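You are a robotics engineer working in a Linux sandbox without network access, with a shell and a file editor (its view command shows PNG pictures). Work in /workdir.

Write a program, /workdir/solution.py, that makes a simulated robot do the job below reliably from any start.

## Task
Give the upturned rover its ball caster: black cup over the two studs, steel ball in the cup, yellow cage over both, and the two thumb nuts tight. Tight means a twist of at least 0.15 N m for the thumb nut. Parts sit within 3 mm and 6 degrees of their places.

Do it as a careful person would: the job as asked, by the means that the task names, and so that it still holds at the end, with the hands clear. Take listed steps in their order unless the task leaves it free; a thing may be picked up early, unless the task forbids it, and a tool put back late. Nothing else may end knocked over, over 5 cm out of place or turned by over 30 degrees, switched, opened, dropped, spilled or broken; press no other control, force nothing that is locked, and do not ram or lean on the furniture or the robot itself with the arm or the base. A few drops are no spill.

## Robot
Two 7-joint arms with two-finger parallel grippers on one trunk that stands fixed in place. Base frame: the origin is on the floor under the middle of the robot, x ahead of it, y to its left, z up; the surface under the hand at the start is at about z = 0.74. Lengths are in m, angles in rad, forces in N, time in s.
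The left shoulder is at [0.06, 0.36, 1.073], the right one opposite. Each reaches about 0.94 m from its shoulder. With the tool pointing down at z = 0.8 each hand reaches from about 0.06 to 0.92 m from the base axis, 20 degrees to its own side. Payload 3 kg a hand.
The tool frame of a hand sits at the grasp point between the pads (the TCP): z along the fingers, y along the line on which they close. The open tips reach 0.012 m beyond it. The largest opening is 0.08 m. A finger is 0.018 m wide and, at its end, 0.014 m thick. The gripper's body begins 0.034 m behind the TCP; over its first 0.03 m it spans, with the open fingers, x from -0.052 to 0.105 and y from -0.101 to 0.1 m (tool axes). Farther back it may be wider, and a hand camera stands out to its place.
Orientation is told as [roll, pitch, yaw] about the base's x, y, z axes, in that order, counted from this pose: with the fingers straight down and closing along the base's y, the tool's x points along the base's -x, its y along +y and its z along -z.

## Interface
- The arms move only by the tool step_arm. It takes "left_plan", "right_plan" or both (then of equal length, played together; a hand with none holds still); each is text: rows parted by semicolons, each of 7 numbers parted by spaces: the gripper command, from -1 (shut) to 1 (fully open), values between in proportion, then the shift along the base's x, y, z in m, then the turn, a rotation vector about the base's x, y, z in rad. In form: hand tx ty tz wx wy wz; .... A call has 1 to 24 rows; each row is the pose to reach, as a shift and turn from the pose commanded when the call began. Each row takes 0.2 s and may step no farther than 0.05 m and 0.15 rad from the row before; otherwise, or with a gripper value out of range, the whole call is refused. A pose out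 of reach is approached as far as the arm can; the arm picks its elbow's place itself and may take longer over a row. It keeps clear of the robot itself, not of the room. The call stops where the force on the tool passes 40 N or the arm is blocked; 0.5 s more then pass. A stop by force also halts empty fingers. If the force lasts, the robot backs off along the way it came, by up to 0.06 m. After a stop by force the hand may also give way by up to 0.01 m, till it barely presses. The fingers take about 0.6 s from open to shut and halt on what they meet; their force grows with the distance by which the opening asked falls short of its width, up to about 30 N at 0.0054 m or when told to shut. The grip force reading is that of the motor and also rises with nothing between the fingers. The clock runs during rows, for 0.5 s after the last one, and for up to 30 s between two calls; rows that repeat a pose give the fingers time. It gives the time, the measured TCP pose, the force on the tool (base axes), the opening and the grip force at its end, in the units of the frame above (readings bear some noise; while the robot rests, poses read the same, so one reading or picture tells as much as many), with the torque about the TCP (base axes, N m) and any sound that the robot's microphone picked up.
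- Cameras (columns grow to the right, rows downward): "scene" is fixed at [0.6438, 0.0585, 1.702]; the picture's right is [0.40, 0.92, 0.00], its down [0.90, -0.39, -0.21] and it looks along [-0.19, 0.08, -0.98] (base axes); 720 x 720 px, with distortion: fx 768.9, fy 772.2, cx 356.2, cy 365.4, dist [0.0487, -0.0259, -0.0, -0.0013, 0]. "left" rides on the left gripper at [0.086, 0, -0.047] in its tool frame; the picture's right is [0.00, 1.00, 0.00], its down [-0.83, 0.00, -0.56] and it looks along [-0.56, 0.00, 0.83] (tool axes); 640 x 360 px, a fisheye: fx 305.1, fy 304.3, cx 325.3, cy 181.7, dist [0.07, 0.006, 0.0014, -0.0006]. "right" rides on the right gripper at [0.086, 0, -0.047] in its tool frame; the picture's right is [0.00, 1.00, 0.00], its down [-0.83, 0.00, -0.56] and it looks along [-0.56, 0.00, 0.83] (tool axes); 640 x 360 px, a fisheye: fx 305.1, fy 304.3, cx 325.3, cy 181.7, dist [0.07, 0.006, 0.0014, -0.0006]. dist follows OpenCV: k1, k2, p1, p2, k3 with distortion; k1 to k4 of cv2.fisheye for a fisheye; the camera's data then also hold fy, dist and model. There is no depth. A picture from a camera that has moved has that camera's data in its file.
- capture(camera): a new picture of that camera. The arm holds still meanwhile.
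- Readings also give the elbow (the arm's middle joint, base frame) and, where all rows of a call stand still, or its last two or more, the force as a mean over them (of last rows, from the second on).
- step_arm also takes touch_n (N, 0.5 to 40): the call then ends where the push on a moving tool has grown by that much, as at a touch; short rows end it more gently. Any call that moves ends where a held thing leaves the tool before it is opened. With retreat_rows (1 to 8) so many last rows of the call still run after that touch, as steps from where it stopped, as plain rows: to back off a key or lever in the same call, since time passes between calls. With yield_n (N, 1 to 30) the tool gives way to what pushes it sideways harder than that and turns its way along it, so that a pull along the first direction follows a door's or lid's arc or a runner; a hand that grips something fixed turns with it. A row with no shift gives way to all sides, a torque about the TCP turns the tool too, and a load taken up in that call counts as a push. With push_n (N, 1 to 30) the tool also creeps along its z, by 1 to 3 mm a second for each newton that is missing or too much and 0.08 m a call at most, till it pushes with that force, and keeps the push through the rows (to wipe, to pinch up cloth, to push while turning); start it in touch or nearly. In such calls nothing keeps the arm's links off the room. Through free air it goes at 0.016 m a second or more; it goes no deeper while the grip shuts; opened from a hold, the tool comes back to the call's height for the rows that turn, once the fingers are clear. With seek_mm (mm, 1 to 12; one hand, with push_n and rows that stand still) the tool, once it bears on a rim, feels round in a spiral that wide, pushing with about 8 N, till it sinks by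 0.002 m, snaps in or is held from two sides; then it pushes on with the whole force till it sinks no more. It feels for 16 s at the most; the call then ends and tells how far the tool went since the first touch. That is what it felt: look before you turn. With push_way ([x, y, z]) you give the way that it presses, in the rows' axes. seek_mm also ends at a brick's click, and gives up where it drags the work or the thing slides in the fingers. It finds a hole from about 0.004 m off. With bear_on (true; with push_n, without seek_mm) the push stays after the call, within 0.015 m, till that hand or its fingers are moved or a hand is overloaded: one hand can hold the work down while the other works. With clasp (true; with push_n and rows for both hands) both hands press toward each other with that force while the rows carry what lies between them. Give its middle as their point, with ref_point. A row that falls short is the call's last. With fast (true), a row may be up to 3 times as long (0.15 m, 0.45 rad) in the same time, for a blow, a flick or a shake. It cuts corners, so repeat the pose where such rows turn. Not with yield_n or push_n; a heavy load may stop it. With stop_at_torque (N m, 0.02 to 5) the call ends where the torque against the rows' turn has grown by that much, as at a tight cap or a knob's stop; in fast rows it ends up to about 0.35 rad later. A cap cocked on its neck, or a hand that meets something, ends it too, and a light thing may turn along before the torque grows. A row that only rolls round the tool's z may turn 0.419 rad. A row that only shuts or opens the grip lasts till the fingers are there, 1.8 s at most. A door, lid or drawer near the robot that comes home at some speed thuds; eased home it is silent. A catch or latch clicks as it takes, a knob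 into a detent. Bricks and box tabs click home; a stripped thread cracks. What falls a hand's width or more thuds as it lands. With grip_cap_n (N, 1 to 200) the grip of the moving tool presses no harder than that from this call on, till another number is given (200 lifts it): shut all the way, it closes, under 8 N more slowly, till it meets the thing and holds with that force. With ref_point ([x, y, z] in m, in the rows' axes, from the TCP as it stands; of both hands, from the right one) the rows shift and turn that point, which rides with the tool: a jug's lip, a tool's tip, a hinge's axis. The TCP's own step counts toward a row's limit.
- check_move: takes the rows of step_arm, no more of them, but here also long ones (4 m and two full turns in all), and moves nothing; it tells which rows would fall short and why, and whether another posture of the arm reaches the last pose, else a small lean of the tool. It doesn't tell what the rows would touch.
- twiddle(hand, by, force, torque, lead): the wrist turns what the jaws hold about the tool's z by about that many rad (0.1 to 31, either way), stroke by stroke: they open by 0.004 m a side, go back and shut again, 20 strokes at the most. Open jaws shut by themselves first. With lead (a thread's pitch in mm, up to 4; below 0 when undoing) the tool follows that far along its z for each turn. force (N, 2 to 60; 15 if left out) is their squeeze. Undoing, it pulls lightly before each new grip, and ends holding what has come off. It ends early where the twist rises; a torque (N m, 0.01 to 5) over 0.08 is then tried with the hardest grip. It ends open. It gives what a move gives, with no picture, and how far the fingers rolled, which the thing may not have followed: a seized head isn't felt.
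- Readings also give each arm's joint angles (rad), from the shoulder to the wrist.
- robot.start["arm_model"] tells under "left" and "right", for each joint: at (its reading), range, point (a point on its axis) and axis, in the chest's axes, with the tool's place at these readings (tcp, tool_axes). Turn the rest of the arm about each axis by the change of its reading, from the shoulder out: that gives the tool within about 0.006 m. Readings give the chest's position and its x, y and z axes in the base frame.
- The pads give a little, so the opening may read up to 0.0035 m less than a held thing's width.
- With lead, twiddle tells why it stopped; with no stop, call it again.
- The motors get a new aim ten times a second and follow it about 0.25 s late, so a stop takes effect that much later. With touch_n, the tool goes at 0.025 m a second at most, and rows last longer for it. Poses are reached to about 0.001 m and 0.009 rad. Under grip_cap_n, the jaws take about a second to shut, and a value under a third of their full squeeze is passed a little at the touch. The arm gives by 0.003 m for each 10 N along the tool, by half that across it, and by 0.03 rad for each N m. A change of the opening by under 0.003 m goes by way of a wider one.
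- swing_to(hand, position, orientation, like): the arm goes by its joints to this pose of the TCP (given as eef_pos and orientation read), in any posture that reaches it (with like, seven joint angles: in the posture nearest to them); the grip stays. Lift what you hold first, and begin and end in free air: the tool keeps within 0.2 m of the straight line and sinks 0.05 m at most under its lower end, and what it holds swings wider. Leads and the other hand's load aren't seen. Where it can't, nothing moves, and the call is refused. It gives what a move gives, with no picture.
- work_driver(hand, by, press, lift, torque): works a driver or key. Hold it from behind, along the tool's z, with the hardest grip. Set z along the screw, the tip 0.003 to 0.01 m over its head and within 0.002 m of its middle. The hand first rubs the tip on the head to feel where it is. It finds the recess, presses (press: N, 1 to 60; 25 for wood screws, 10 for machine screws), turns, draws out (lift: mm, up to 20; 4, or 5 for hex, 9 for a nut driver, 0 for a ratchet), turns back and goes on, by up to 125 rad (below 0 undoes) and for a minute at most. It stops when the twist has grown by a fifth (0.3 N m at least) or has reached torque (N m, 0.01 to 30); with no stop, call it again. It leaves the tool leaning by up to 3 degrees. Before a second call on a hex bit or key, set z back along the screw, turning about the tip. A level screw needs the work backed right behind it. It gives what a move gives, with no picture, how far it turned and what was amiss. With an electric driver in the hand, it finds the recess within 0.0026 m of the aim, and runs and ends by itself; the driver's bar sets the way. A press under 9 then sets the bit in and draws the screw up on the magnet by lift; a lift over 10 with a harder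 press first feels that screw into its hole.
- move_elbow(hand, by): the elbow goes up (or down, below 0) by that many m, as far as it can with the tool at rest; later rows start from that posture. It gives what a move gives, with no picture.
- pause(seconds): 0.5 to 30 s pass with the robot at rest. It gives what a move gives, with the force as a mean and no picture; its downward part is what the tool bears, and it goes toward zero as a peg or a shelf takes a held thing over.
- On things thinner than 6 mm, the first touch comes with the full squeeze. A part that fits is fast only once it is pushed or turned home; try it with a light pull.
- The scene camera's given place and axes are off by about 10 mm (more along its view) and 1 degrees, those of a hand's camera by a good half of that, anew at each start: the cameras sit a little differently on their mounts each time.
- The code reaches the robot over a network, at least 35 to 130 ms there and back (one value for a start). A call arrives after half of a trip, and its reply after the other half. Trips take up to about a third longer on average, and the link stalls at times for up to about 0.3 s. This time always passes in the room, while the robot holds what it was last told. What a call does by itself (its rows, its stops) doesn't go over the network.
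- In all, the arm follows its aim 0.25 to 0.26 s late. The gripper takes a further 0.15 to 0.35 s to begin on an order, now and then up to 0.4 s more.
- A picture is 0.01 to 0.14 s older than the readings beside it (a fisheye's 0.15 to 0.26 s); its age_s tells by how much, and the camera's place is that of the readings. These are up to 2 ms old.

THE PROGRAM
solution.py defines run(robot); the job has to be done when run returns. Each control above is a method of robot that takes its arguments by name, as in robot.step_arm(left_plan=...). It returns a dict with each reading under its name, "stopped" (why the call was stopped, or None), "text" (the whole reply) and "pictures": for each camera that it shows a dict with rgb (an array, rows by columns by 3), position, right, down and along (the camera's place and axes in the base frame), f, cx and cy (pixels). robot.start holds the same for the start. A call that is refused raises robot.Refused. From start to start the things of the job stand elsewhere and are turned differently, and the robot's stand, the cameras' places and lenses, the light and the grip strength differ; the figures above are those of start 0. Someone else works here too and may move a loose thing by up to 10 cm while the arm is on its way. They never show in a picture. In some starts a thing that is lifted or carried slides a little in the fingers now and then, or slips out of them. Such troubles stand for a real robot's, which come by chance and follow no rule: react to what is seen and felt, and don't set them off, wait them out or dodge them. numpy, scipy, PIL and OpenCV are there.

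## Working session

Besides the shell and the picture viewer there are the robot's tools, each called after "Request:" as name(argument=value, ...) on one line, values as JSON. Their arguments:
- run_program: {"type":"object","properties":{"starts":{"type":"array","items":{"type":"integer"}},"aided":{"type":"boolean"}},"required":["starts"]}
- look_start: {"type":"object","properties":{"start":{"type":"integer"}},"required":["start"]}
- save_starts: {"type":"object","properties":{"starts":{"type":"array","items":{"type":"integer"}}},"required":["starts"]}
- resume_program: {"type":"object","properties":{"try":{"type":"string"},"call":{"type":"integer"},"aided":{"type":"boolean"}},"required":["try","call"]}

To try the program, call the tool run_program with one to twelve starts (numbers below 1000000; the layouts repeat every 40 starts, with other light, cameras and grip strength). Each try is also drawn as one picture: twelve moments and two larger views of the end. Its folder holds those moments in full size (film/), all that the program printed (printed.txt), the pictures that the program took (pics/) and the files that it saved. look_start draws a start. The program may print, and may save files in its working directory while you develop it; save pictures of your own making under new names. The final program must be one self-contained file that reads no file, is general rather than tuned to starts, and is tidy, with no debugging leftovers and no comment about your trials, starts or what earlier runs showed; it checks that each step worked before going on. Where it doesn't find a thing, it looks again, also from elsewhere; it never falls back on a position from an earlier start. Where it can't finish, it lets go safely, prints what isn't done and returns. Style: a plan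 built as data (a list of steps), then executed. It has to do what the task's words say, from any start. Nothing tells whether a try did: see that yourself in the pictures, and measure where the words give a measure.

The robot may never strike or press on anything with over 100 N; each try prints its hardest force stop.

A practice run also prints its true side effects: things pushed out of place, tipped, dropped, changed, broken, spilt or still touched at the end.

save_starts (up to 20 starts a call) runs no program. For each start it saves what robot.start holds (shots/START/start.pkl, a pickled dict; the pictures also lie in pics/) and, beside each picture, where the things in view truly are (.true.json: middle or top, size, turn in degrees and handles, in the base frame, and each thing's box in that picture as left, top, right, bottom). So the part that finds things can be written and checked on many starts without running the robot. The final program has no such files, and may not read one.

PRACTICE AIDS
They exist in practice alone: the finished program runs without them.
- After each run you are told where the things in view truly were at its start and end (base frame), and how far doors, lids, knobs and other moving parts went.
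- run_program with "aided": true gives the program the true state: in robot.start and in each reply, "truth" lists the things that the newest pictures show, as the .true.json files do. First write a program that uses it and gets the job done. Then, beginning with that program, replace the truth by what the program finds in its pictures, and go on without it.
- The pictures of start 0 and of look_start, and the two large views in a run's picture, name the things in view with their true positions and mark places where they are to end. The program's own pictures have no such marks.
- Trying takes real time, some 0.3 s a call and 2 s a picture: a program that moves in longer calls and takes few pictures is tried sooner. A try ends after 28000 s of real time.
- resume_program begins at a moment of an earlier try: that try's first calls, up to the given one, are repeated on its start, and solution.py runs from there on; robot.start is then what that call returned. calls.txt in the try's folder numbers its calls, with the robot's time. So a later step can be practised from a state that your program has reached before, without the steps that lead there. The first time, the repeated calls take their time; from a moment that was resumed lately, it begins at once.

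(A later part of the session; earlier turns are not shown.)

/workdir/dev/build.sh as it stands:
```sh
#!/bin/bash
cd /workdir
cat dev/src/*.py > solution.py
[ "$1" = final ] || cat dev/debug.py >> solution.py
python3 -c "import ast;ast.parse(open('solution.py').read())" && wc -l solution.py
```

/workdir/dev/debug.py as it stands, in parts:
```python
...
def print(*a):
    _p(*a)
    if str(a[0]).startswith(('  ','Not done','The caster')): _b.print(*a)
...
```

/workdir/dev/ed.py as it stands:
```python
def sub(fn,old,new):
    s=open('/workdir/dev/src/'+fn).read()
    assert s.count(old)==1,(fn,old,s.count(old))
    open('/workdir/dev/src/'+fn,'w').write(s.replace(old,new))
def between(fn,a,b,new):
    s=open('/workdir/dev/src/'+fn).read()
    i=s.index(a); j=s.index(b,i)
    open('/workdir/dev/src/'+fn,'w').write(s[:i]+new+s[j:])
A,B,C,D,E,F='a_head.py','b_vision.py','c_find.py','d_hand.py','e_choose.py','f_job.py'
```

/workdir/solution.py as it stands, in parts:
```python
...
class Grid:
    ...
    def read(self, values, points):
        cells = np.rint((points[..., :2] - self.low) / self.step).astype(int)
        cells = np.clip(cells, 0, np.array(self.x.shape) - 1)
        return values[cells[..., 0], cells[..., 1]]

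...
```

Request:
run_program(starts=[280,281,282,283,284,285,286,287,288,289,290,291])

```text
start 280: the program ran to its end; ended at 534 s after 305 calls; force stops 0; side effects: none; picture: runs/048_start280/film.png
truly, at the start (base frame, m): upturned rover middle [0.606, 0.011, 0.787], turned -80.0 degrees; caster cup middle [0.638, 0.35, 0.757], turned -90.0 degrees; steel ball middle [0.719, 0.167, 0.753], turned -4.0 degrees; caster cage middle [0.548, 0.35, 0.763], turned -90.0 degrees; thumb nut middle [0.483, 0.36, 0.746], turned -106.0 degrees; thumb nut middle [0.524, 0.154, 0.746], turned -86.0 degrees; caster parts board middle [0.59, 0.31, 0.745], turned -90.0 degrees; memory stick middle [0.734, 0.484, 0.744], turned -70.0 degrees; programming lead plug middle [0.732, 0.719, 0.968], turned -90.0 degrees; fifteen-hole beam middle [0.778, 0.384, 0.749], turned -88.0 degrees; disc tray middle [0.808, 0.682, 1.036], slid to 0.0 (shut 0.0, open 0.14); tower power button middle [0.741, 0.68, 0.854], slid to -0.0 (shut 0.0, open 0.002); eleven-hole beam middle [0.806, 0.39, 0.749], turned -91.0 degrees; main mouse middle [0.616, 0.674, 0.761], turned -48.0 degrees; beams tray middle [0.82, 0.39, 0.76], turned -90.0 degrees; main mouse second button middle [0.646, 0.681, 0.767], slid to -0.0 (shut 0.0, open 0.001)
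truly, at the end (base frame, m): upturned rover middle [0.604, 0.014, 0.787], turned -81.0 degrees; caster cup middle [0.549, 0.006, 0.802], turned -81.0 degrees; steel ball middle [0.549, 0.006, 0.822], turned 5.0 degrees; caster cage middle [0.549, 0.005, 0.814], turned -81.0 degrees; thumb nut middle [0.557, -0.046, 0.808], turned 153.0 degrees; thumb nut middle [0.541, 0.057, 0.808], turned -96.0 degrees; caster parts board middle [0.59, 0.31, 0.745], turned -90.0 degrees
truly, parts that move: disc tray slides from 0 (shut) to 140 (open) mm: 0 at the start, 0 to 0 on the way, 0 at the end; tower power button slides from 0 (shut) to 2 (open) mm: -0 at the start, -0 to -0 on the way, -0 at the end; main mouse second button slides from 0 (shut) to 1 (open) mm: -0 at the start, -0 to -0 on the way, -0 at the end; main mouse wheel turns from 0 (shut) to 360 (open) degrees: -0 at the start, -0 to -0 on the way, -0 at the end; main mouse main button slides from 0 (shut) to 1 (open) mm: -0 at the start, -0 to -0 on the way, -0 at the end
  the first nut holds against 0.25 N m, -0.1 mm above the cage
  the second nut holds against 0.27 N m, 0.0 mm above the cage
The caster is fitted and both nuts are tight.

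start 281: the program ran to its end; ended at 585 s after 353 calls; force stops 0; side effects: none; picture: runs/048_start281/film.png
truly, at the start (base frame, m): upturned rover middle [0.653, -0.093, 0.787], turned -93.0 degrees; caster cup middle [0.705, 0.344, 0.757], turned -88.0 degrees; steel ball middle [0.662, 0.205, 0.758], turned -69.0 degrees; caster cage middle [0.615, 0.342, 0.763], turned -88.0 degrees; thumb nut middle [0.53, 0.355, 0.746], turned -179.0 degrees; thumb nut middle [0.754, 0.111, 0.746], turned 133.0 degrees; caster parts board middle [0.658, 0.303, 0.745], turned -88.0 degrees; nine-hole beam middle [0.81, -0.21, 0.745], turned -28.0 degrees; forty-tooth gear middle [0.83, 0.229, 0.747], turned -126.0 degrees; model wheel middle [0.844, -0.05, 0.755], turned -58.0 degrees; twenty-four-tooth gear middle [0.83, 0.17, 0.747], turned -50.0 degrees
truly, at the end (base frame, m): upturned rover middle [0.652, -0.094, 0.787], turned -92.0 degrees; caster cup middle [0.597, -0.091, 0.802], turned -92.0 degrees; steel ball middle [0.597, -0.091, 0.822], turned -9.0 degrees; caster cage middle [0.596, -0.091, 0.814], turned -92.0 degrees; thumb nut middle [0.594, -0.143, 0.808], turned 66.0 degrees; thumb nut middle [0.598, -0.039, 0.808], turned 23.0 degrees
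truly, parts that move: generator crank turns from 0 (shut) to 360 (open) degrees: -0 at the start, -0 to -0 on the way, -0 at the end; top drawer slides from 0 (shut) to 380 (open) mm: 0 at the start, 0 to 0 on the way, 0 at the end; generator pinion turns from 0 (shut) to 360 (open) degrees: 0 at the start, 0 to 0 on the way, 0 at the end; eject button slides from 0 (shut) to 2 (open) mm: -0 at the start, -0 to -0 on the way, -0 at the end; main mouse second button slides from 0 (shut) to 1 (open) mm: -0 at the start, -0 to -0 on the way, -0 at the end; main mouse wheel turns from 0 (shut) to 360 (open) degrees: -0 at the start, -0 to -0 on the way, -0 at the end; main mouse main button slides from 0 (shut) to 1 (open) mm: -0 at the start, -0 to -0 on the way, -0 at the end
  the hand touched something beside the nut; choosing another grasp
  the first nut holds against 0.26 N m, 0.1 mm above the cage
  the second nut holds against 0.25 N m, 0.1 mm above the cage
The caster is fitted and both nuts are tight.

start 282: the program ran to its end; ended at 598 s after 365 calls; force stops 0; side effects: none; picture: runs/048_start282/film.png
truly, at the start (base frame, m): upturned rover middle [0.642, -0.072, 0.787], turned -99.0 degrees; caster cup middle [0.688, 0.25, 0.757], turned -90.0 degrees; steel ball middle [0.526, 0.075, 0.753], turned 59.0 degrees; caster cage middle [0.598, 0.25, 0.763], turned -90.0 degrees; thumb nut middle [0.773, 0.298, 0.746], turned -99.0 degrees; thumb nut middle [0.764, 0.248, 0.746], turned -174.0 degrees; eject button middle [0.791, 0.521, 1.014], slid to -0.0 (shut 0.0, open 0.002); caster parts board middle [0.64, 0.21, 0.745], turned -90.0 degrees; disc tray middle [0.858, 0.582, 1.036], slid to 0.0 (shut 0.0, open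 0.14); nine-hole beam middle [0.81, -0.31, 0.745], turned -28.0 degrees; programming lead plug middle [0.782, 0.619, 0.968], turned -90.0 degrees; memory stick middle [0.784, 0.384, 0.744], turned -70.0 degrees; fifteen-hole beam middle [0.828, 0.284, 0.749], turned -88.0 degrees; model wheel middle [0.844, -0.15, 0.755], turned -58.0 degrees; eleven-hole beam middle [0.856, 0.29, 0.749], turned -91.0 degrees; thirty-six-tooth gear middle [0.84, -0.39, 0.743], turned -90.0 degrees
truly, at the end (base frame, m): upturned rover middle [0.643, -0.068, 0.787], turned -102.0 degrees; caster cup middle [0.588, -0.056, 0.802], turned -102.0 degrees; steel ball middle [0.588, -0.056, 0.822], turned 61.0 degrees; caster cage middle [0.588, -0.056, 0.814], turned -102.0 degrees; thumb nut middle [0.578, -0.107, 0.808], turned 167.0 degrees; thumb nut middle [0.599, -0.006, 0.808], turned 92.0 degrees
truly, parts that move: eject button slides from 0 (shut) to 2 (open) mm: -0 at the start, -0 to -0 on the way, -0 at the end; disc tray slides from 0 (shut) to 140 (open) mm: 0 at the start, 0 to 0 on the way, 0 at the end; main mouse second button slides from 0 (shut) to 1 (open) mm: -0 at the start, -0 to -0 on the way, -0 at the end; main mouse wheel turns from 0 (shut) to 360 (open) degrees: -0 at the start, -0 to -0 on the way, -0 at the end; main mouse main button slides from 0 (shut) to 1 (open) mm: -0 at the start, -0 to -0 on the way, -0 at the end; tower power button slides from 0 (shut) to 2 (open) mm: -0 at the start, -0 to -0 on the way, -0 at the end
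  the first nut holds against 0.22 N m, -0.2 mm above the cage
  the second nut holds against 0.22 N m, 0.0 mm above the cage
The caster is fitted and both nuts are tight.

start 283: the program ran to its end; ended at 634 s after 356 calls; force stops 0; side effects: none; picture: runs/048_start283/film.png
truly, at the start (base frame, m): upturned rover middle [0.603, -0.108, 0.787], turned -163.0 degrees; caster cup middle [0.638, 0.2, 0.757], turned -90.0 degrees; steel ball middle [0.536, 0.102, 0.758], turned 52.0 degrees; caster cage middle [0.548, 0.2, 0.763], turned -90.0 degrees; thumb nut middle [0.71, 0.22, 0.746], turned -135.0 degrees; thumb nut middle [0.471, 0.093, 0.746], turned -44.0 degrees; caster parts board middle [0.59, 0.16, 0.745], turned -90.0 degrees; memory stick middle [0.734, 0.334, 0.744], turned -70.0 degrees; programming lead plug middle [0.732, 0.569, 0.968], turned -90.0 degrees; main mouse middle [0.616, 0.524, 0.761], turned -48.0 degrees; nine-hole beam middle [0.76, -0.36, 0.745], turned -28.0 degrees; tower power button middle [0.741, 0.53, 0.854], slid to -0.0 (shut 0.0, open 0.002); fifteen-hole beam middle [0.778, 0.234, 0.749], turned -88.0 degrees; model wheel middle [0.794, -0.2, 0.755], turned -58.0 degrees; main mouse second button middle [0.646, 0.531, 0.767], slid to -0.0 (shut 0.0, open 0.001); main mouse wheel middle [0.637, 0.543, 0.767], turned to -0.0 degrees (shut 0.0, open 360.0)
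truly, at the end (base frame, m): upturned rover middle [0.604, -0.106, 0.787], turned -165.0 degrees; caster cup middle [0.588, -0.051, 0.802], turned -165.0 degrees; steel ball middle [0.588, -0.051, 0.822], turned -67.0 degrees; caster cage middle [0.588, -0.051, 0.814], turned -165.0 degrees; thumb nut middle [0.539, -0.065, 0.808], turned 56.0 degrees; thumb nut middle [0.639, -0.038, 0.808], turned 137.0 degrees; main mouse middle [0.616, 0.524, 0.761], turned -48.0 degrees; hard mouse pad middle [0.587, 0.543, 0.741], turned -87.0 degrees; main mouse second button middle [0.646, 0.531, 0.767], slid to -0.0 (shut 0.0, open 0.001); tower power button middle [0.741, 0.53, 0.854], slid to -0.0 (shut 0.0, open 0.002)
truly, parts that move: tower power button slides from 0 (shut) to 2 (open) mm: -0 at the start, -0 to -0 on the way, -0 at the end; main mouse second button slides from 0 (shut) to 1 (open) mm: -0 at the start, -0 to -0 on the way, -0 at the end; main mouse wheel turns from 0 (shut) to 360 (open) degrees: -0 at the start, -0 to -0 on the way, -0 at the end; main mouse main button slides from 0 (shut) to 1 (open) mm: -0 at the start, -0 to -0 on the way, -0 at the end
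  the first nut holds against 0.26 N m, 0.0 mm above the cage
  the second nut holds against 0.25 N m, 0.0 mm above the cage
The caster is fitted and both nuts are tight.

start 284: the program ran to its end; ended at 631 s after 372 calls; force stops 0; side effects: none; picture: runs/048_start284/film.png
truly, at the start (base frame, m): upturned rover middle [0.566, -0.069, 0.787], turned 6.0 degrees; caster cup middle [0.663, 0.218, 0.757], turned -90.0 degrees; steel ball middle [0.713, -0.054, 0.753], turned 79.0 degrees; caster cage middle [0.562, 0.182, 0.763], turned -83.0 degrees; thumb nut middle [0.622, 0.062, 0.751], turned 60.0 degrees; thumb nut middle [0.49, 0.077, 0.746], turned -109.0 degrees; eject button middle [0.741, 0.521, 1.014], slid to -0.0 (shut 0.0, open 0.002); caster parts board middle [0.615, 0.178, 0.745], turned -90.0 degrees; fifteen-hole beam middle [0.778, 0.284, 0.749], turned -88.0 degrees; forty-tooth gear middle [0.78, 0.129, 0.747], turned -126.0 degrees; eleven-hole beam middle [0.806, 0.29, 0.749], turned -91.0 degrees; beams tray middle [0.82, 0.29, 0.76], turned -90.0 degrees; twenty-four-tooth gear middle [0.78, 0.07, 0.747], turned -50.0 degrees; thirteen-hole beam middle [0.834, 0.299, 0.749], turned -91.0 degrees; memory stick middle [0.734, 0.384, 0.744], turned -70.0 degrees; twenty-tooth gear middle [0.84, 0.129, 0.747], turned -111.0 degrees
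truly, at the end (base frame, m): upturned rover middle [0.566, -0.078, 0.787], turned 4.0 degrees; caster cup middle [0.571, -0.134, 0.802], turned 4.0 degrees; steel ball middle [0.571, -0.134, 0.822], turned 7.0 degrees; caster cage middle [0.571, -0.134, 0.814], turned -176.0 degrees; thumb nut middle [0.622, -0.13, 0.808], turned 54.0 degrees; thumb nut middle [0.518, -0.138, 0.808], turned -110.0 degrees; main mouse middle [0.616, 0.574, 0.761], turned -48.0 degrees; hard mouse pad middle [0.587, 0.593, 0.741], turned -87.0 degrees; main mouse second button middle [0.646, 0.581, 0.767], slid to -0.0 (shut 0.0, open 0.001)
truly, parts that move: eject button slides from 0 (shut) to 2 (open) mm: -0 at the start, -0 to -0 on the way, -0 at the end; main mouse main button slides from 0 (shut) to 1 (open) mm: -0 at the start, -0 to -0 on the way, -0 at the end; main mouse wheel turns from 0 (shut) to 360 (open) degrees: -0 at the start, -0 to -0 on the way, -0 at the end; main mouse second button slides from 0 (shut) to 1 (open) mm: -0 at the start, -0 to -0 on the way, -0 at the end
  the nut is not where it was
  the first nut holds against 0.27 N m, 0.1 mm above the cage
  the second nut holds against 0.28 N m, 0.1 mm above the cage
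The caster is fitted and both nuts are tight.

start 285: the program ran to its end; ended at 748 s after 415 calls; force stops 0; side effects: none; picture: runs/048_start285/film.png
truly, at the start (base frame, m): upturned rover middle [0.668, -0.159, 0.787], turned 85.0 degrees; caster cup middle [0.688, 0.25, 0.757], turned -90.0 degrees; steel ball middle [0.691, 0.014, 0.753], turned -169.0 degrees; caster cage middle [0.598, 0.25, 0.763], turned -90.0 degrees; thumb nut middle [0.76, 0.236, 0.746], turned 138.0 degrees; thumb nut middle [0.52, 0.314, 0.746], turned -19.0 degrees; caster parts board middle [0.64, 0.21, 0.745], turned -90.0 degrees; memory stick middle [0.784, 0.384, 0.744], turned -70.0 degrees; fifteen-hole beam middle [0.828, 0.284, 0.749], turned -88.0 degrees
truly, at the end (base frame, m): upturned rover middle [0.666, -0.162, 0.787], turned 84.0 degrees; caster cup middle [0.723, -0.168, 0.802], turned 84.0 degrees; steel ball middle [0.723, -0.168, 0.822], turned 139.0 degrees; caster cage middle [0.722, -0.168, 0.814], turned -96.0 degrees; thumb nut middle [0.716, -0.22, 0.808], turned 99.0 degrees; thumb nut middle [0.728, -0.117, 0.808], turned -81.0 degrees
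truly, parts that move: generator crank turns from 0 (shut) to 360 (open) degrees: -0 at the start, -0 to -0 on the way, -0 at the end; main mouse second button slides from 0 (shut) to 1 (open) mm: -0 at the start, -0 to -0 on the way, -0 at the end; main mouse wheel turns from 0 (shut) to 360 (open) degrees: -0 at the start, -0 to -0 on the way, -0 at the end; main mouse main button slides from 0 (shut) to 1 (open) mm: -0 at the start, -0 to -0 on the way, -0 at the end; tower power button slides from 0 (shut) to 2 (open) mm: -0 at the start, -0 to -0 on the way, -0 at the end
  the cage is not where it was
  the first nut holds against 0.28 N m, 0.0 mm above the cage
  the second nut holds against 0.38 N m, 0.0 mm above the cage
The caster is fitted and both nuts are tight.

start 286: the program ran to its end; ended at 823 s after 474 calls; force stops 0; side effects: none; picture: runs/048_start286/film.png
truly, at the start (base frame, m): upturned rover middle [0.807, -0.08, 0.787], turned 8.0 degrees; caster cup middle [0.836, 0.307, 0.757], turned -91.0 degrees; steel ball middle [0.744, 0.073, 0.753], turned 114.0 degrees; caster cage middle [0.746, 0.309, 0.763], turned -91.0 degrees; thumb nut middle [0.915, 0.296, 0.746], turned -133.0 degrees; thumb nut middle [0.734, 0.206, 0.751], turned 18.0 degrees; caster parts board middle [0.787, 0.268, 0.745], turned -91.0 degrees
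truly, at the end (base frame, m): upturned rover middle [0.798, -0.085, 0.787], turned 7.0 degrees; caster cup middle [0.805, -0.142, 0.802], turned 7.0 degrees; steel ball middle [0.805, -0.142, 0.822], turned -152.0 degrees; caster cage middle [0.805, -0.142, 0.814], turned 7.0 degrees; thumb nut middle [0.856, -0.135, 0.808], turned -149.0 degrees; thumb nut middle [0.753, -0.147, 0.808], turned -26.0 degrees
truly, parts that move: main mouse second button slides from 0 (shut) to 1 (open) mm: -0 at the start, -0 to -0 on the way, -0 at the end; tower power button slides from 0 (shut) to 2 (open) mm: -0 at the start, -0 to -0 on the way, -0 at the end; main mouse wheel turns from 0 (shut) to 360 (open) degrees: -0 at the start, -0 to -0 on the way, -0 at the end; main mouse main button slides from 0 (shut) to 1 (open) mm: -0 at the start, -0 to -0 on the way, -0 at the end; top drawer slides from 0 (shut) to 380 (open) mm: 0 at the start, 0 to 0 on the way, 0 at the end
  the cage is not where it was
  the first nut holds against 0.32 N m, 0.0 mm above the cage
  the second nut holds against 0.27 N m, -0.1 mm above the cage
The caster is fitted and both nuts are tight.

start 287: the program ran to its end; ended at 540 s after 315 calls; force stops 0; side effects: none; picture: runs/048_start287/film.png
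truly, at the start (base frame, m): upturned rover middle [0.73, -0.039, 0.787], turned -92.0 degrees; caster cup middle [0.694, 0.36, 0.757], turned 113.0 degrees; steel ball middle [0.689, 0.227, 0.758], turned 87.0 degrees; caster cage middle [0.617, 0.314, 0.763], turned -84.0 degrees; thumb nut middle [0.656, 0.092, 0.746], turned 98.0 degrees; thumb nut middle [0.591, 0.07, 0.746], turned 169.0 degrees; caster parts board middle [0.682, 0.301, 0.745], turned -83.0 degrees; nine-hole beam middle [0.86, -0.26, 0.745], turned -28.0 degrees; eject button middle [0.841, 0.571, 1.014], slid to -0.0 (shut 0.0, open 0.002); model wheel middle [0.894, -0.1, 0.755], turned -58.0 degrees; wheels tray middle [0.92, -0.1, 0.76], turned -90.0 degrees; model wheel middle [0.946, -0.16, 0.755], turned -62.0 degrees; thirty-six-tooth gear middle [0.89, -0.34, 0.743], turned -90.0 degrees; fifteen-hole beam middle [0.878, 0.334, 0.749], turned -88.0 degrees; forty-tooth gear middle [0.88, 0.179, 0.747], turned -126.0 degrees; model wheel middle [0.946, -0.04, 0.755], turned -52.0 degrees
truly, at the end (base frame, m): upturned rover middle [0.73, -0.037, 0.787], turned -93.0 degrees; caster cup middle [0.674, -0.033, 0.802], turned 87.0 degrees; steel ball middle [0.674, -0.033, 0.822], turned 144.0 degrees; caster cage middle [0.674, -0.033, 0.814], turned -93.0 degrees; thumb nut middle [0.677, 0.018, 0.808], turned 63.0 degrees; thumb nut middle [0.671, -0.085, 0.808], turned 85.0 degrees
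truly, parts that move: eject button slides from 0 (shut) to 2 (open) mm: -0 at the start, -0 to -0 on the way, -0 at the end; main mouse second button slides from 0 (shut) to 1 (open) mm: -0 at the start, -0 to -0 on the way, -0 at the end; main mouse wheel turns from 0 (shut) to 360 (open) degrees: -0 at the start, -0 to -0 on the way, -0 at the end; main mouse main button slides from 0 (shut) to 1 (open) mm: -0 at the start, -0 to -0 on the way, -0 at the end; tower power button slides from 0 (shut) to 2 (open) mm: -0 at the start, -0 to -0 on the way, -0 at the end
  the cup is not where it was
  the first nut holds against 0.35 N m, 0.0 mm above the cage
  the second nut holds against 0.26 N m, 0.1 mm above the cage
The caster is fitted and both nuts are tight.

start 288: the program ran to its end; ended at 737 s after 405 calls; force stops 0; side effects: none; picture: runs/048_start288/film.png
truly, at the start (base frame, m): upturned rover middle [0.662, -0.184, 0.787], turned 109.0 degrees; caster cup middle [0.668, 0.194, 0.757], turned -101.0 degrees; steel ball middle [0.758, 0.139, 0.753], turned 58.0 degrees; caster cage middle [0.598, 0.2, 0.763], turned -90.0 degrees; thumb nut middle [0.528, 0.224, 0.746], turned 151.0 degrees; thumb nut middle [0.757, -0.02, 0.746], turned -92.0 degrees; caster parts board middle [0.64, 0.16, 0.745], turned -90.0 degrees; eject button middle [0.791, 0.471, 1.014], slid to -0.0 (shut 0.0, open 0.002); model wheel middle [0.844, -0.2, 0.755], turned -58.0 degrees; nine-hole beam middle [0.81, -0.36, 0.745], turned -28.0 degrees
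truly, at the end (base frame, m): upturned rover middle [0.663, -0.186, 0.787], turned 107.0 degrees; caster cup middle [0.717, -0.169, 0.802], turned -73.0 degrees; steel ball middle [0.717, -0.169, 0.822], turned 47.0 degrees; caster cage middle [0.717, -0.169, 0.814], turned 107.0 degrees; thumb nut middle [0.701, -0.12, 0.808], turned -106.0 degrees; thumb nut middle [0.732, -0.219, 0.808], turned -121.0 degrees; main mouse middle [0.666, 0.524, 0.761], turned -48.0 degrees; hard mouse pad middle [0.637, 0.543, 0.741], turned -87.0 degrees
truly, parts that move: eject button slides from 0 (shut) to 2 (open) mm: -0 at the start, -0 to -0 on the way, -0 at the end; main mouse main button slides from 0 (shut) to 1 (open) mm: -0 at the start, -0 to -0 on the way, -0 at the end; main mouse second button slides from 0 (shut) to 1 (open) mm: -0 at the start, -0 to -0 on the way, -0 at the end; main mouse wheel turns from 0 (shut) to 360 (open) degrees: -0 at the start, -0 to -0 on the way, -0 at the end; tower power button slides from 0 (shut) to 2 (open) mm: -0 at the start, -0 to -0 on the way, -0 at the end
  the nut is not where it was
  the first nut holds against 0.30 N m, 0.0 mm above the cage
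  the second nut holds against 0.25 N m, 0.2 mm above the cage
The caster is fitted and both nuts are tight.

start 289: the program ran to its end; ended at 805 s after 446 calls; force stops 0; side effects: none; picture: runs/048_start289/film.png
truly, at the start (base frame, m): upturned rover middle [0.745, -0.165, 0.787], turned 45.0 degrees; caster cup middle [0.774, 0.16, 0.757], turned 99.0 degrees; steel ball middle [0.695, 0.004, 0.753], turned -171.0 degrees; caster cage middle [0.698, 0.2, 0.763], turned -90.0 degrees; thumb nut middle [0.874, 0.146, 0.746], turned -75.0 degrees; thumb nut middle [0.614, 0.097, 0.746], turned 71.0 degrees; eject button middle [0.891, 0.471, 1.014], slid to -0.0 (shut 0.0, open 0.002); caster parts board middle [0.74, 0.16, 0.745], turned -90.0 degrees
truly, at the end (base frame, m): upturned rover middle [0.742, -0.167, 0.787], turned 43.0 degrees; caster cup middle [0.78, -0.208, 0.802], turned 43.0 degrees; steel ball middle [0.78, -0.208, 0.822], turned -129.0 degrees; caster cage middle [0.78, -0.208, 0.814], turned -137.0 degrees; thumb nut middle [0.742, -0.244, 0.808], turned -53.0 degrees; thumb nut middle [0.818, -0.173, 0.808], turned -43.0 degrees
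truly, parts that move: eject button slides from 0 (shut) to 2 (open) mm: -0 at the start, -0 to -0 on the way, -0 at the end; main mouse second button slides from 0 (shut) to 1 (open) mm: -0 at the start, -0 to -0 on the way, -0 at the end; main mouse wheel turns from 0 (shut) to 360 (open) degrees: -0 at the start, -0 to -0 on the way, -0 at the end; main mouse main button slides from 0 (shut) to 1 (open) mm: -0 at the start, -0 to -0 on the way, -0 at the end; tower power button slides from 0 (shut) to 2 (open) mm: -0 at the start, -0 to -0 on the way, -0 at the end; top drawer slides from 0 (shut) to 380 (open) mm: 0 at the start, 0 to 0 on the way, 0 at the end; generator crank turns from 0 (shut) to 360 (open) degrees: -0 at the start, -0 to -0 on the way, -0 at the end; generator pinion turns from 0 (shut) to 360 (open) degrees: 0 at the start, 0 to 0 on the way, 0 at the end
  the nut slipped out
  the first nut holds against 0.34 N m, -0.1 mm above the cage
  the second nut holds against 0.28 N m, 0.0 mm above the cage
The caster is fitted and both nuts are tight.

start 290: the program ran to its end; ended at 663 s after 364 calls; force stops 0; side effects: none; picture: runs/048_start290/film.png
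truly, at the start (base frame, m): upturned rover middle [0.69, -0.197, 0.787], turned 92.0 degrees; caster cup middle [0.688, 0.159, 0.757], turned -90.0 degrees; steel ball middle [0.543, -0.055, 0.753], turned 116.0 degrees; caster cage middle [0.598, 0.159, 0.763], turned -90.0 degrees; thumb nut middle [0.547, -0.187, 0.746], turned -111.0 degrees; thumb nut middle [0.65, -0.058, 0.746], turned 118.0 degrees; caster parts board middle [0.64, 0.119, 0.745], turned -90.0 degrees; eject button middle [0.791, 0.421, 1.014], slid to -0.0 (shut 0.0, open 0.002); fifteen-hole beam middle [0.828, 0.184, 0.749], turned -88.0 degrees; memory stick middle [0.784, 0.284, 0.744], turned -70.0 degrees; forty-tooth gear middle [0.83, 0.029, 0.747], turned -126.0 degrees; eleven-hole beam middle [0.856, 0.19, 0.749], turned -91.0 degrees; beams tray middle [0.87, 0.19, 0.76], turned -90.0 degrees; twenty-four-tooth gear middle [0.83, -0.03, 0.747], turned -50.0 degrees; nine-hole beam middle [0.81, -0.41, 0.745], turned -28.0 degrees; thirteen-hole beam middle [0.884, 0.199, 0.749], turned -91.0 degrees
truly, at the end (base frame, m): upturned rover middle [0.69, -0.199, 0.787], turned 91.0 degrees; caster cup middle [0.746, -0.199, 0.802], turned 91.0 degrees; steel ball middle [0.746, -0.199, 0.822], turned -65.0 degrees; caster cage middle [0.746, -0.199, 0.814], turned -89.0 degrees; thumb nut middle [0.747, -0.25, 0.808], turned -38.0 degrees; thumb nut middle [0.745, -0.146, 0.808], turned -146.0 degrees; hard mouse pad middle [0.637, 0.493, 0.741], turned -87.0 degrees; main mouse middle [0.666, 0.474, 0.761], turned -48.0 degrees; main mouse second button middle [0.696, 0.481, 0.767], slid to -0.0 (shut 0.0, open 0.001)
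truly, parts that move: eject button slides from 0 (shut) to 2 (open) mm: -0 at the start, -0 to -0 on the way, -0 at the end; main mouse main button slides from 0 (shut) to 1 (open) mm: -0 at the start, -0 to -0 on the way, -0 at the end; main mouse wheel turns from 0 (shut) to 360 (open) degrees: -0 at the start, -0 to -0 on the way, -0 at the end; main mouse second button slides from 0 (shut) to 1 (open) mm: -0 at the start, -0 to -0 on the way, -0 at the end; tower power button slides from 0 (shut) to 2 (open) mm: -0 at the start, -0 to -0 on the way, -0 at the end
  the first nut holds against 0.27 N m, -0.1 mm above the cage
  the second nut holds against 0.25 N m, -0.0 mm above the cage
The caster is fitted and both nuts are tight.

start 291: the program ran to its end; ended at 751 s after 421 calls; force stops 0; side effects: none; picture: runs/048_start291/film.png
truly, at the start (base frame, m): upturned rover middle [0.65, -0.131, 0.787], turned -52.0 degrees; caster cup middle [0.688, 0.2, 0.757], turned -90.0 degrees; steel ball middle [0.766, 0.265, 0.753], turned -70.0 degrees; caster cage middle [0.622, 0.162, 0.763], turned 85.0 degrees; thumb nut middle [0.522, 0.12, 0.746], turned -148.0 degrees; thumb nut middle [0.775, 0.166, 0.746], turned 7.0 degrees; eject button middle [0.791, 0.471, 1.014], slid to -0.0 (shut 0.0, open 0.002); caster parts board middle [0.64, 0.16, 0.745], turned -90.0 degrees; main mouse middle [0.666, 0.524, 0.761], turned -48.0 degrees; tower power button middle [0.791, 0.53, 0.854], slid to -0.0 (shut 0.0, open 0.002); memory stick middle [0.784, 0.334, 0.744], turned -70.0 degrees; main mouse second button middle [0.696, 0.531, 0.767], slid to -0.0 (shut 0.0, open 0.001); main mouse main button middle [0.676, 0.553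, 0.767], slid to -0.0 (shut 0.0, open 0.001); hard mouse pad middle [0.637, 0.543, 0.741], turned -87.0 degrees; fifteen-hole beam middle [0.828, 0.234, 0.749], turned -88.0 degrees
truly, at the end (base frame, m): upturned rover middle [0.651, -0.134, 0.787], turned -51.0 degrees; caster cup middle [0.608, -0.169, 0.802], turned -51.0 degrees; steel ball middle [0.608, -0.169, 0.822], turned -10.0 degrees; caster cage middle [0.607, -0.169, 0.814], turned -51.0 degrees; thumb nut middle [0.575, -0.129, 0.808], turned 142.0 degrees; thumb nut middle [0.64, -0.21, 0.808], turned -145.0 degrees; main mouse middle [0.666, 0.524, 0.761], turned -48.0 degrees; hard mouse pad middle [0.637, 0.543, 0.741], turned -87.0 degrees
truly, parts that move: eject button slides from 0 (shut) to 2 (open) mm: -0 at the start, -0 to -0 on the way, -0 at the end; tower power button slides from 0 (shut) to 2 (open) mm: -0 at the start, -0 to -0 on the way, -0 at the end; main mouse second button slides from 0 (shut) to 1 (open) mm: -0 at the start, -0 to -0 on the way, -0 at the end; main mouse main button slides from 0 (shut) to 1 (open) mm: -0 at the start, -0 to -0 on the way, -0 at the end
  the first nut holds against 0.28 N m, -0.0 mm above the cage
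  the hand touched something beside the nut; choosing another grasp
  the nut slipped out
  the second nut holds against 0.34 N m, 0.1 mm above the cage
The caster is fitted and both nuts are tight.
```

```bash
cd /workdir && cp -r dev/src dev/src_bak_048 && dev/build.sh final && awk 'length>100' solution.py | wc -l && grep -n -i "open(\|pickle\|truth\|debug\|trial\|todo\|start [0-9]" solution.py; python - <<'E'
import ast,re
s=open('/workdir/solution.py').read(); t=ast.parse(s)
names=set()
for n in ast.walk(t):
    if isinstance(n,(ast.FunctionDef,ast.ClassDef)): names.add(n.name)
for n in t.body:
    if isinstance(n,ast.Assign):
        for x in ast.walk(n.targets[0]):
            if isinstance(x,ast.Name): names.add(x.id)
print('unused:',[n for n in names if len(re.findall(r'\b'+n+r'\b',s))<2 and not n.startswith('__')])
attrs=set(re.findall(r'self\.(\w+)',s)); print('attrs once:',[a for a in attrs if len(re.findall(r'\b'+a+r'\b',s))<2])
E
grep -n "self.kind" dev/src/e_choose.py; tail -15 solution.py
```

```text
2098 solution.py
0
unused: []
attrs once: []
31:        self.kind, self.ground, self.span = part.kind, ground, span
        except Exception as fault:
            print(f"  {fault}")
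    return False


def run(robot):
    bench = Bench(robot)
    left_to_do = make_plan()
    while left_to_do and carry_out(bench, left_to_do[0]):
        left_to_do.pop(0)
    left_to_do += [step for step in make_ending() if not carry_out(bench, step)]
    if left_to_do:
        print("Not done: " + "; ".join(step.what for step in left_to_do))
    else:
        print("The caster is fitted and both nuts are tight.")
```

```bash
cd /workdir/dev && grep -c "surroundings.kind" src/*.py; python - <<'E'
from ed import *
sub(E,'''        self.kind, self.ground, self.span = part.kind, ground, span
''','''        self.ground, self.span = ground, span
''')
E
cd .. && dev/build.sh final && md5sum solution.py
```

```text
src/a_head.py:0
src/b_vision.py:0
src/c_find.py:0
src/d_hand.py:0
src/e_choose.py:0
src/f_job.py:0
2098 solution.py
9f95a0dc4063c3197e471cd41ad0bef4  solution.py
```

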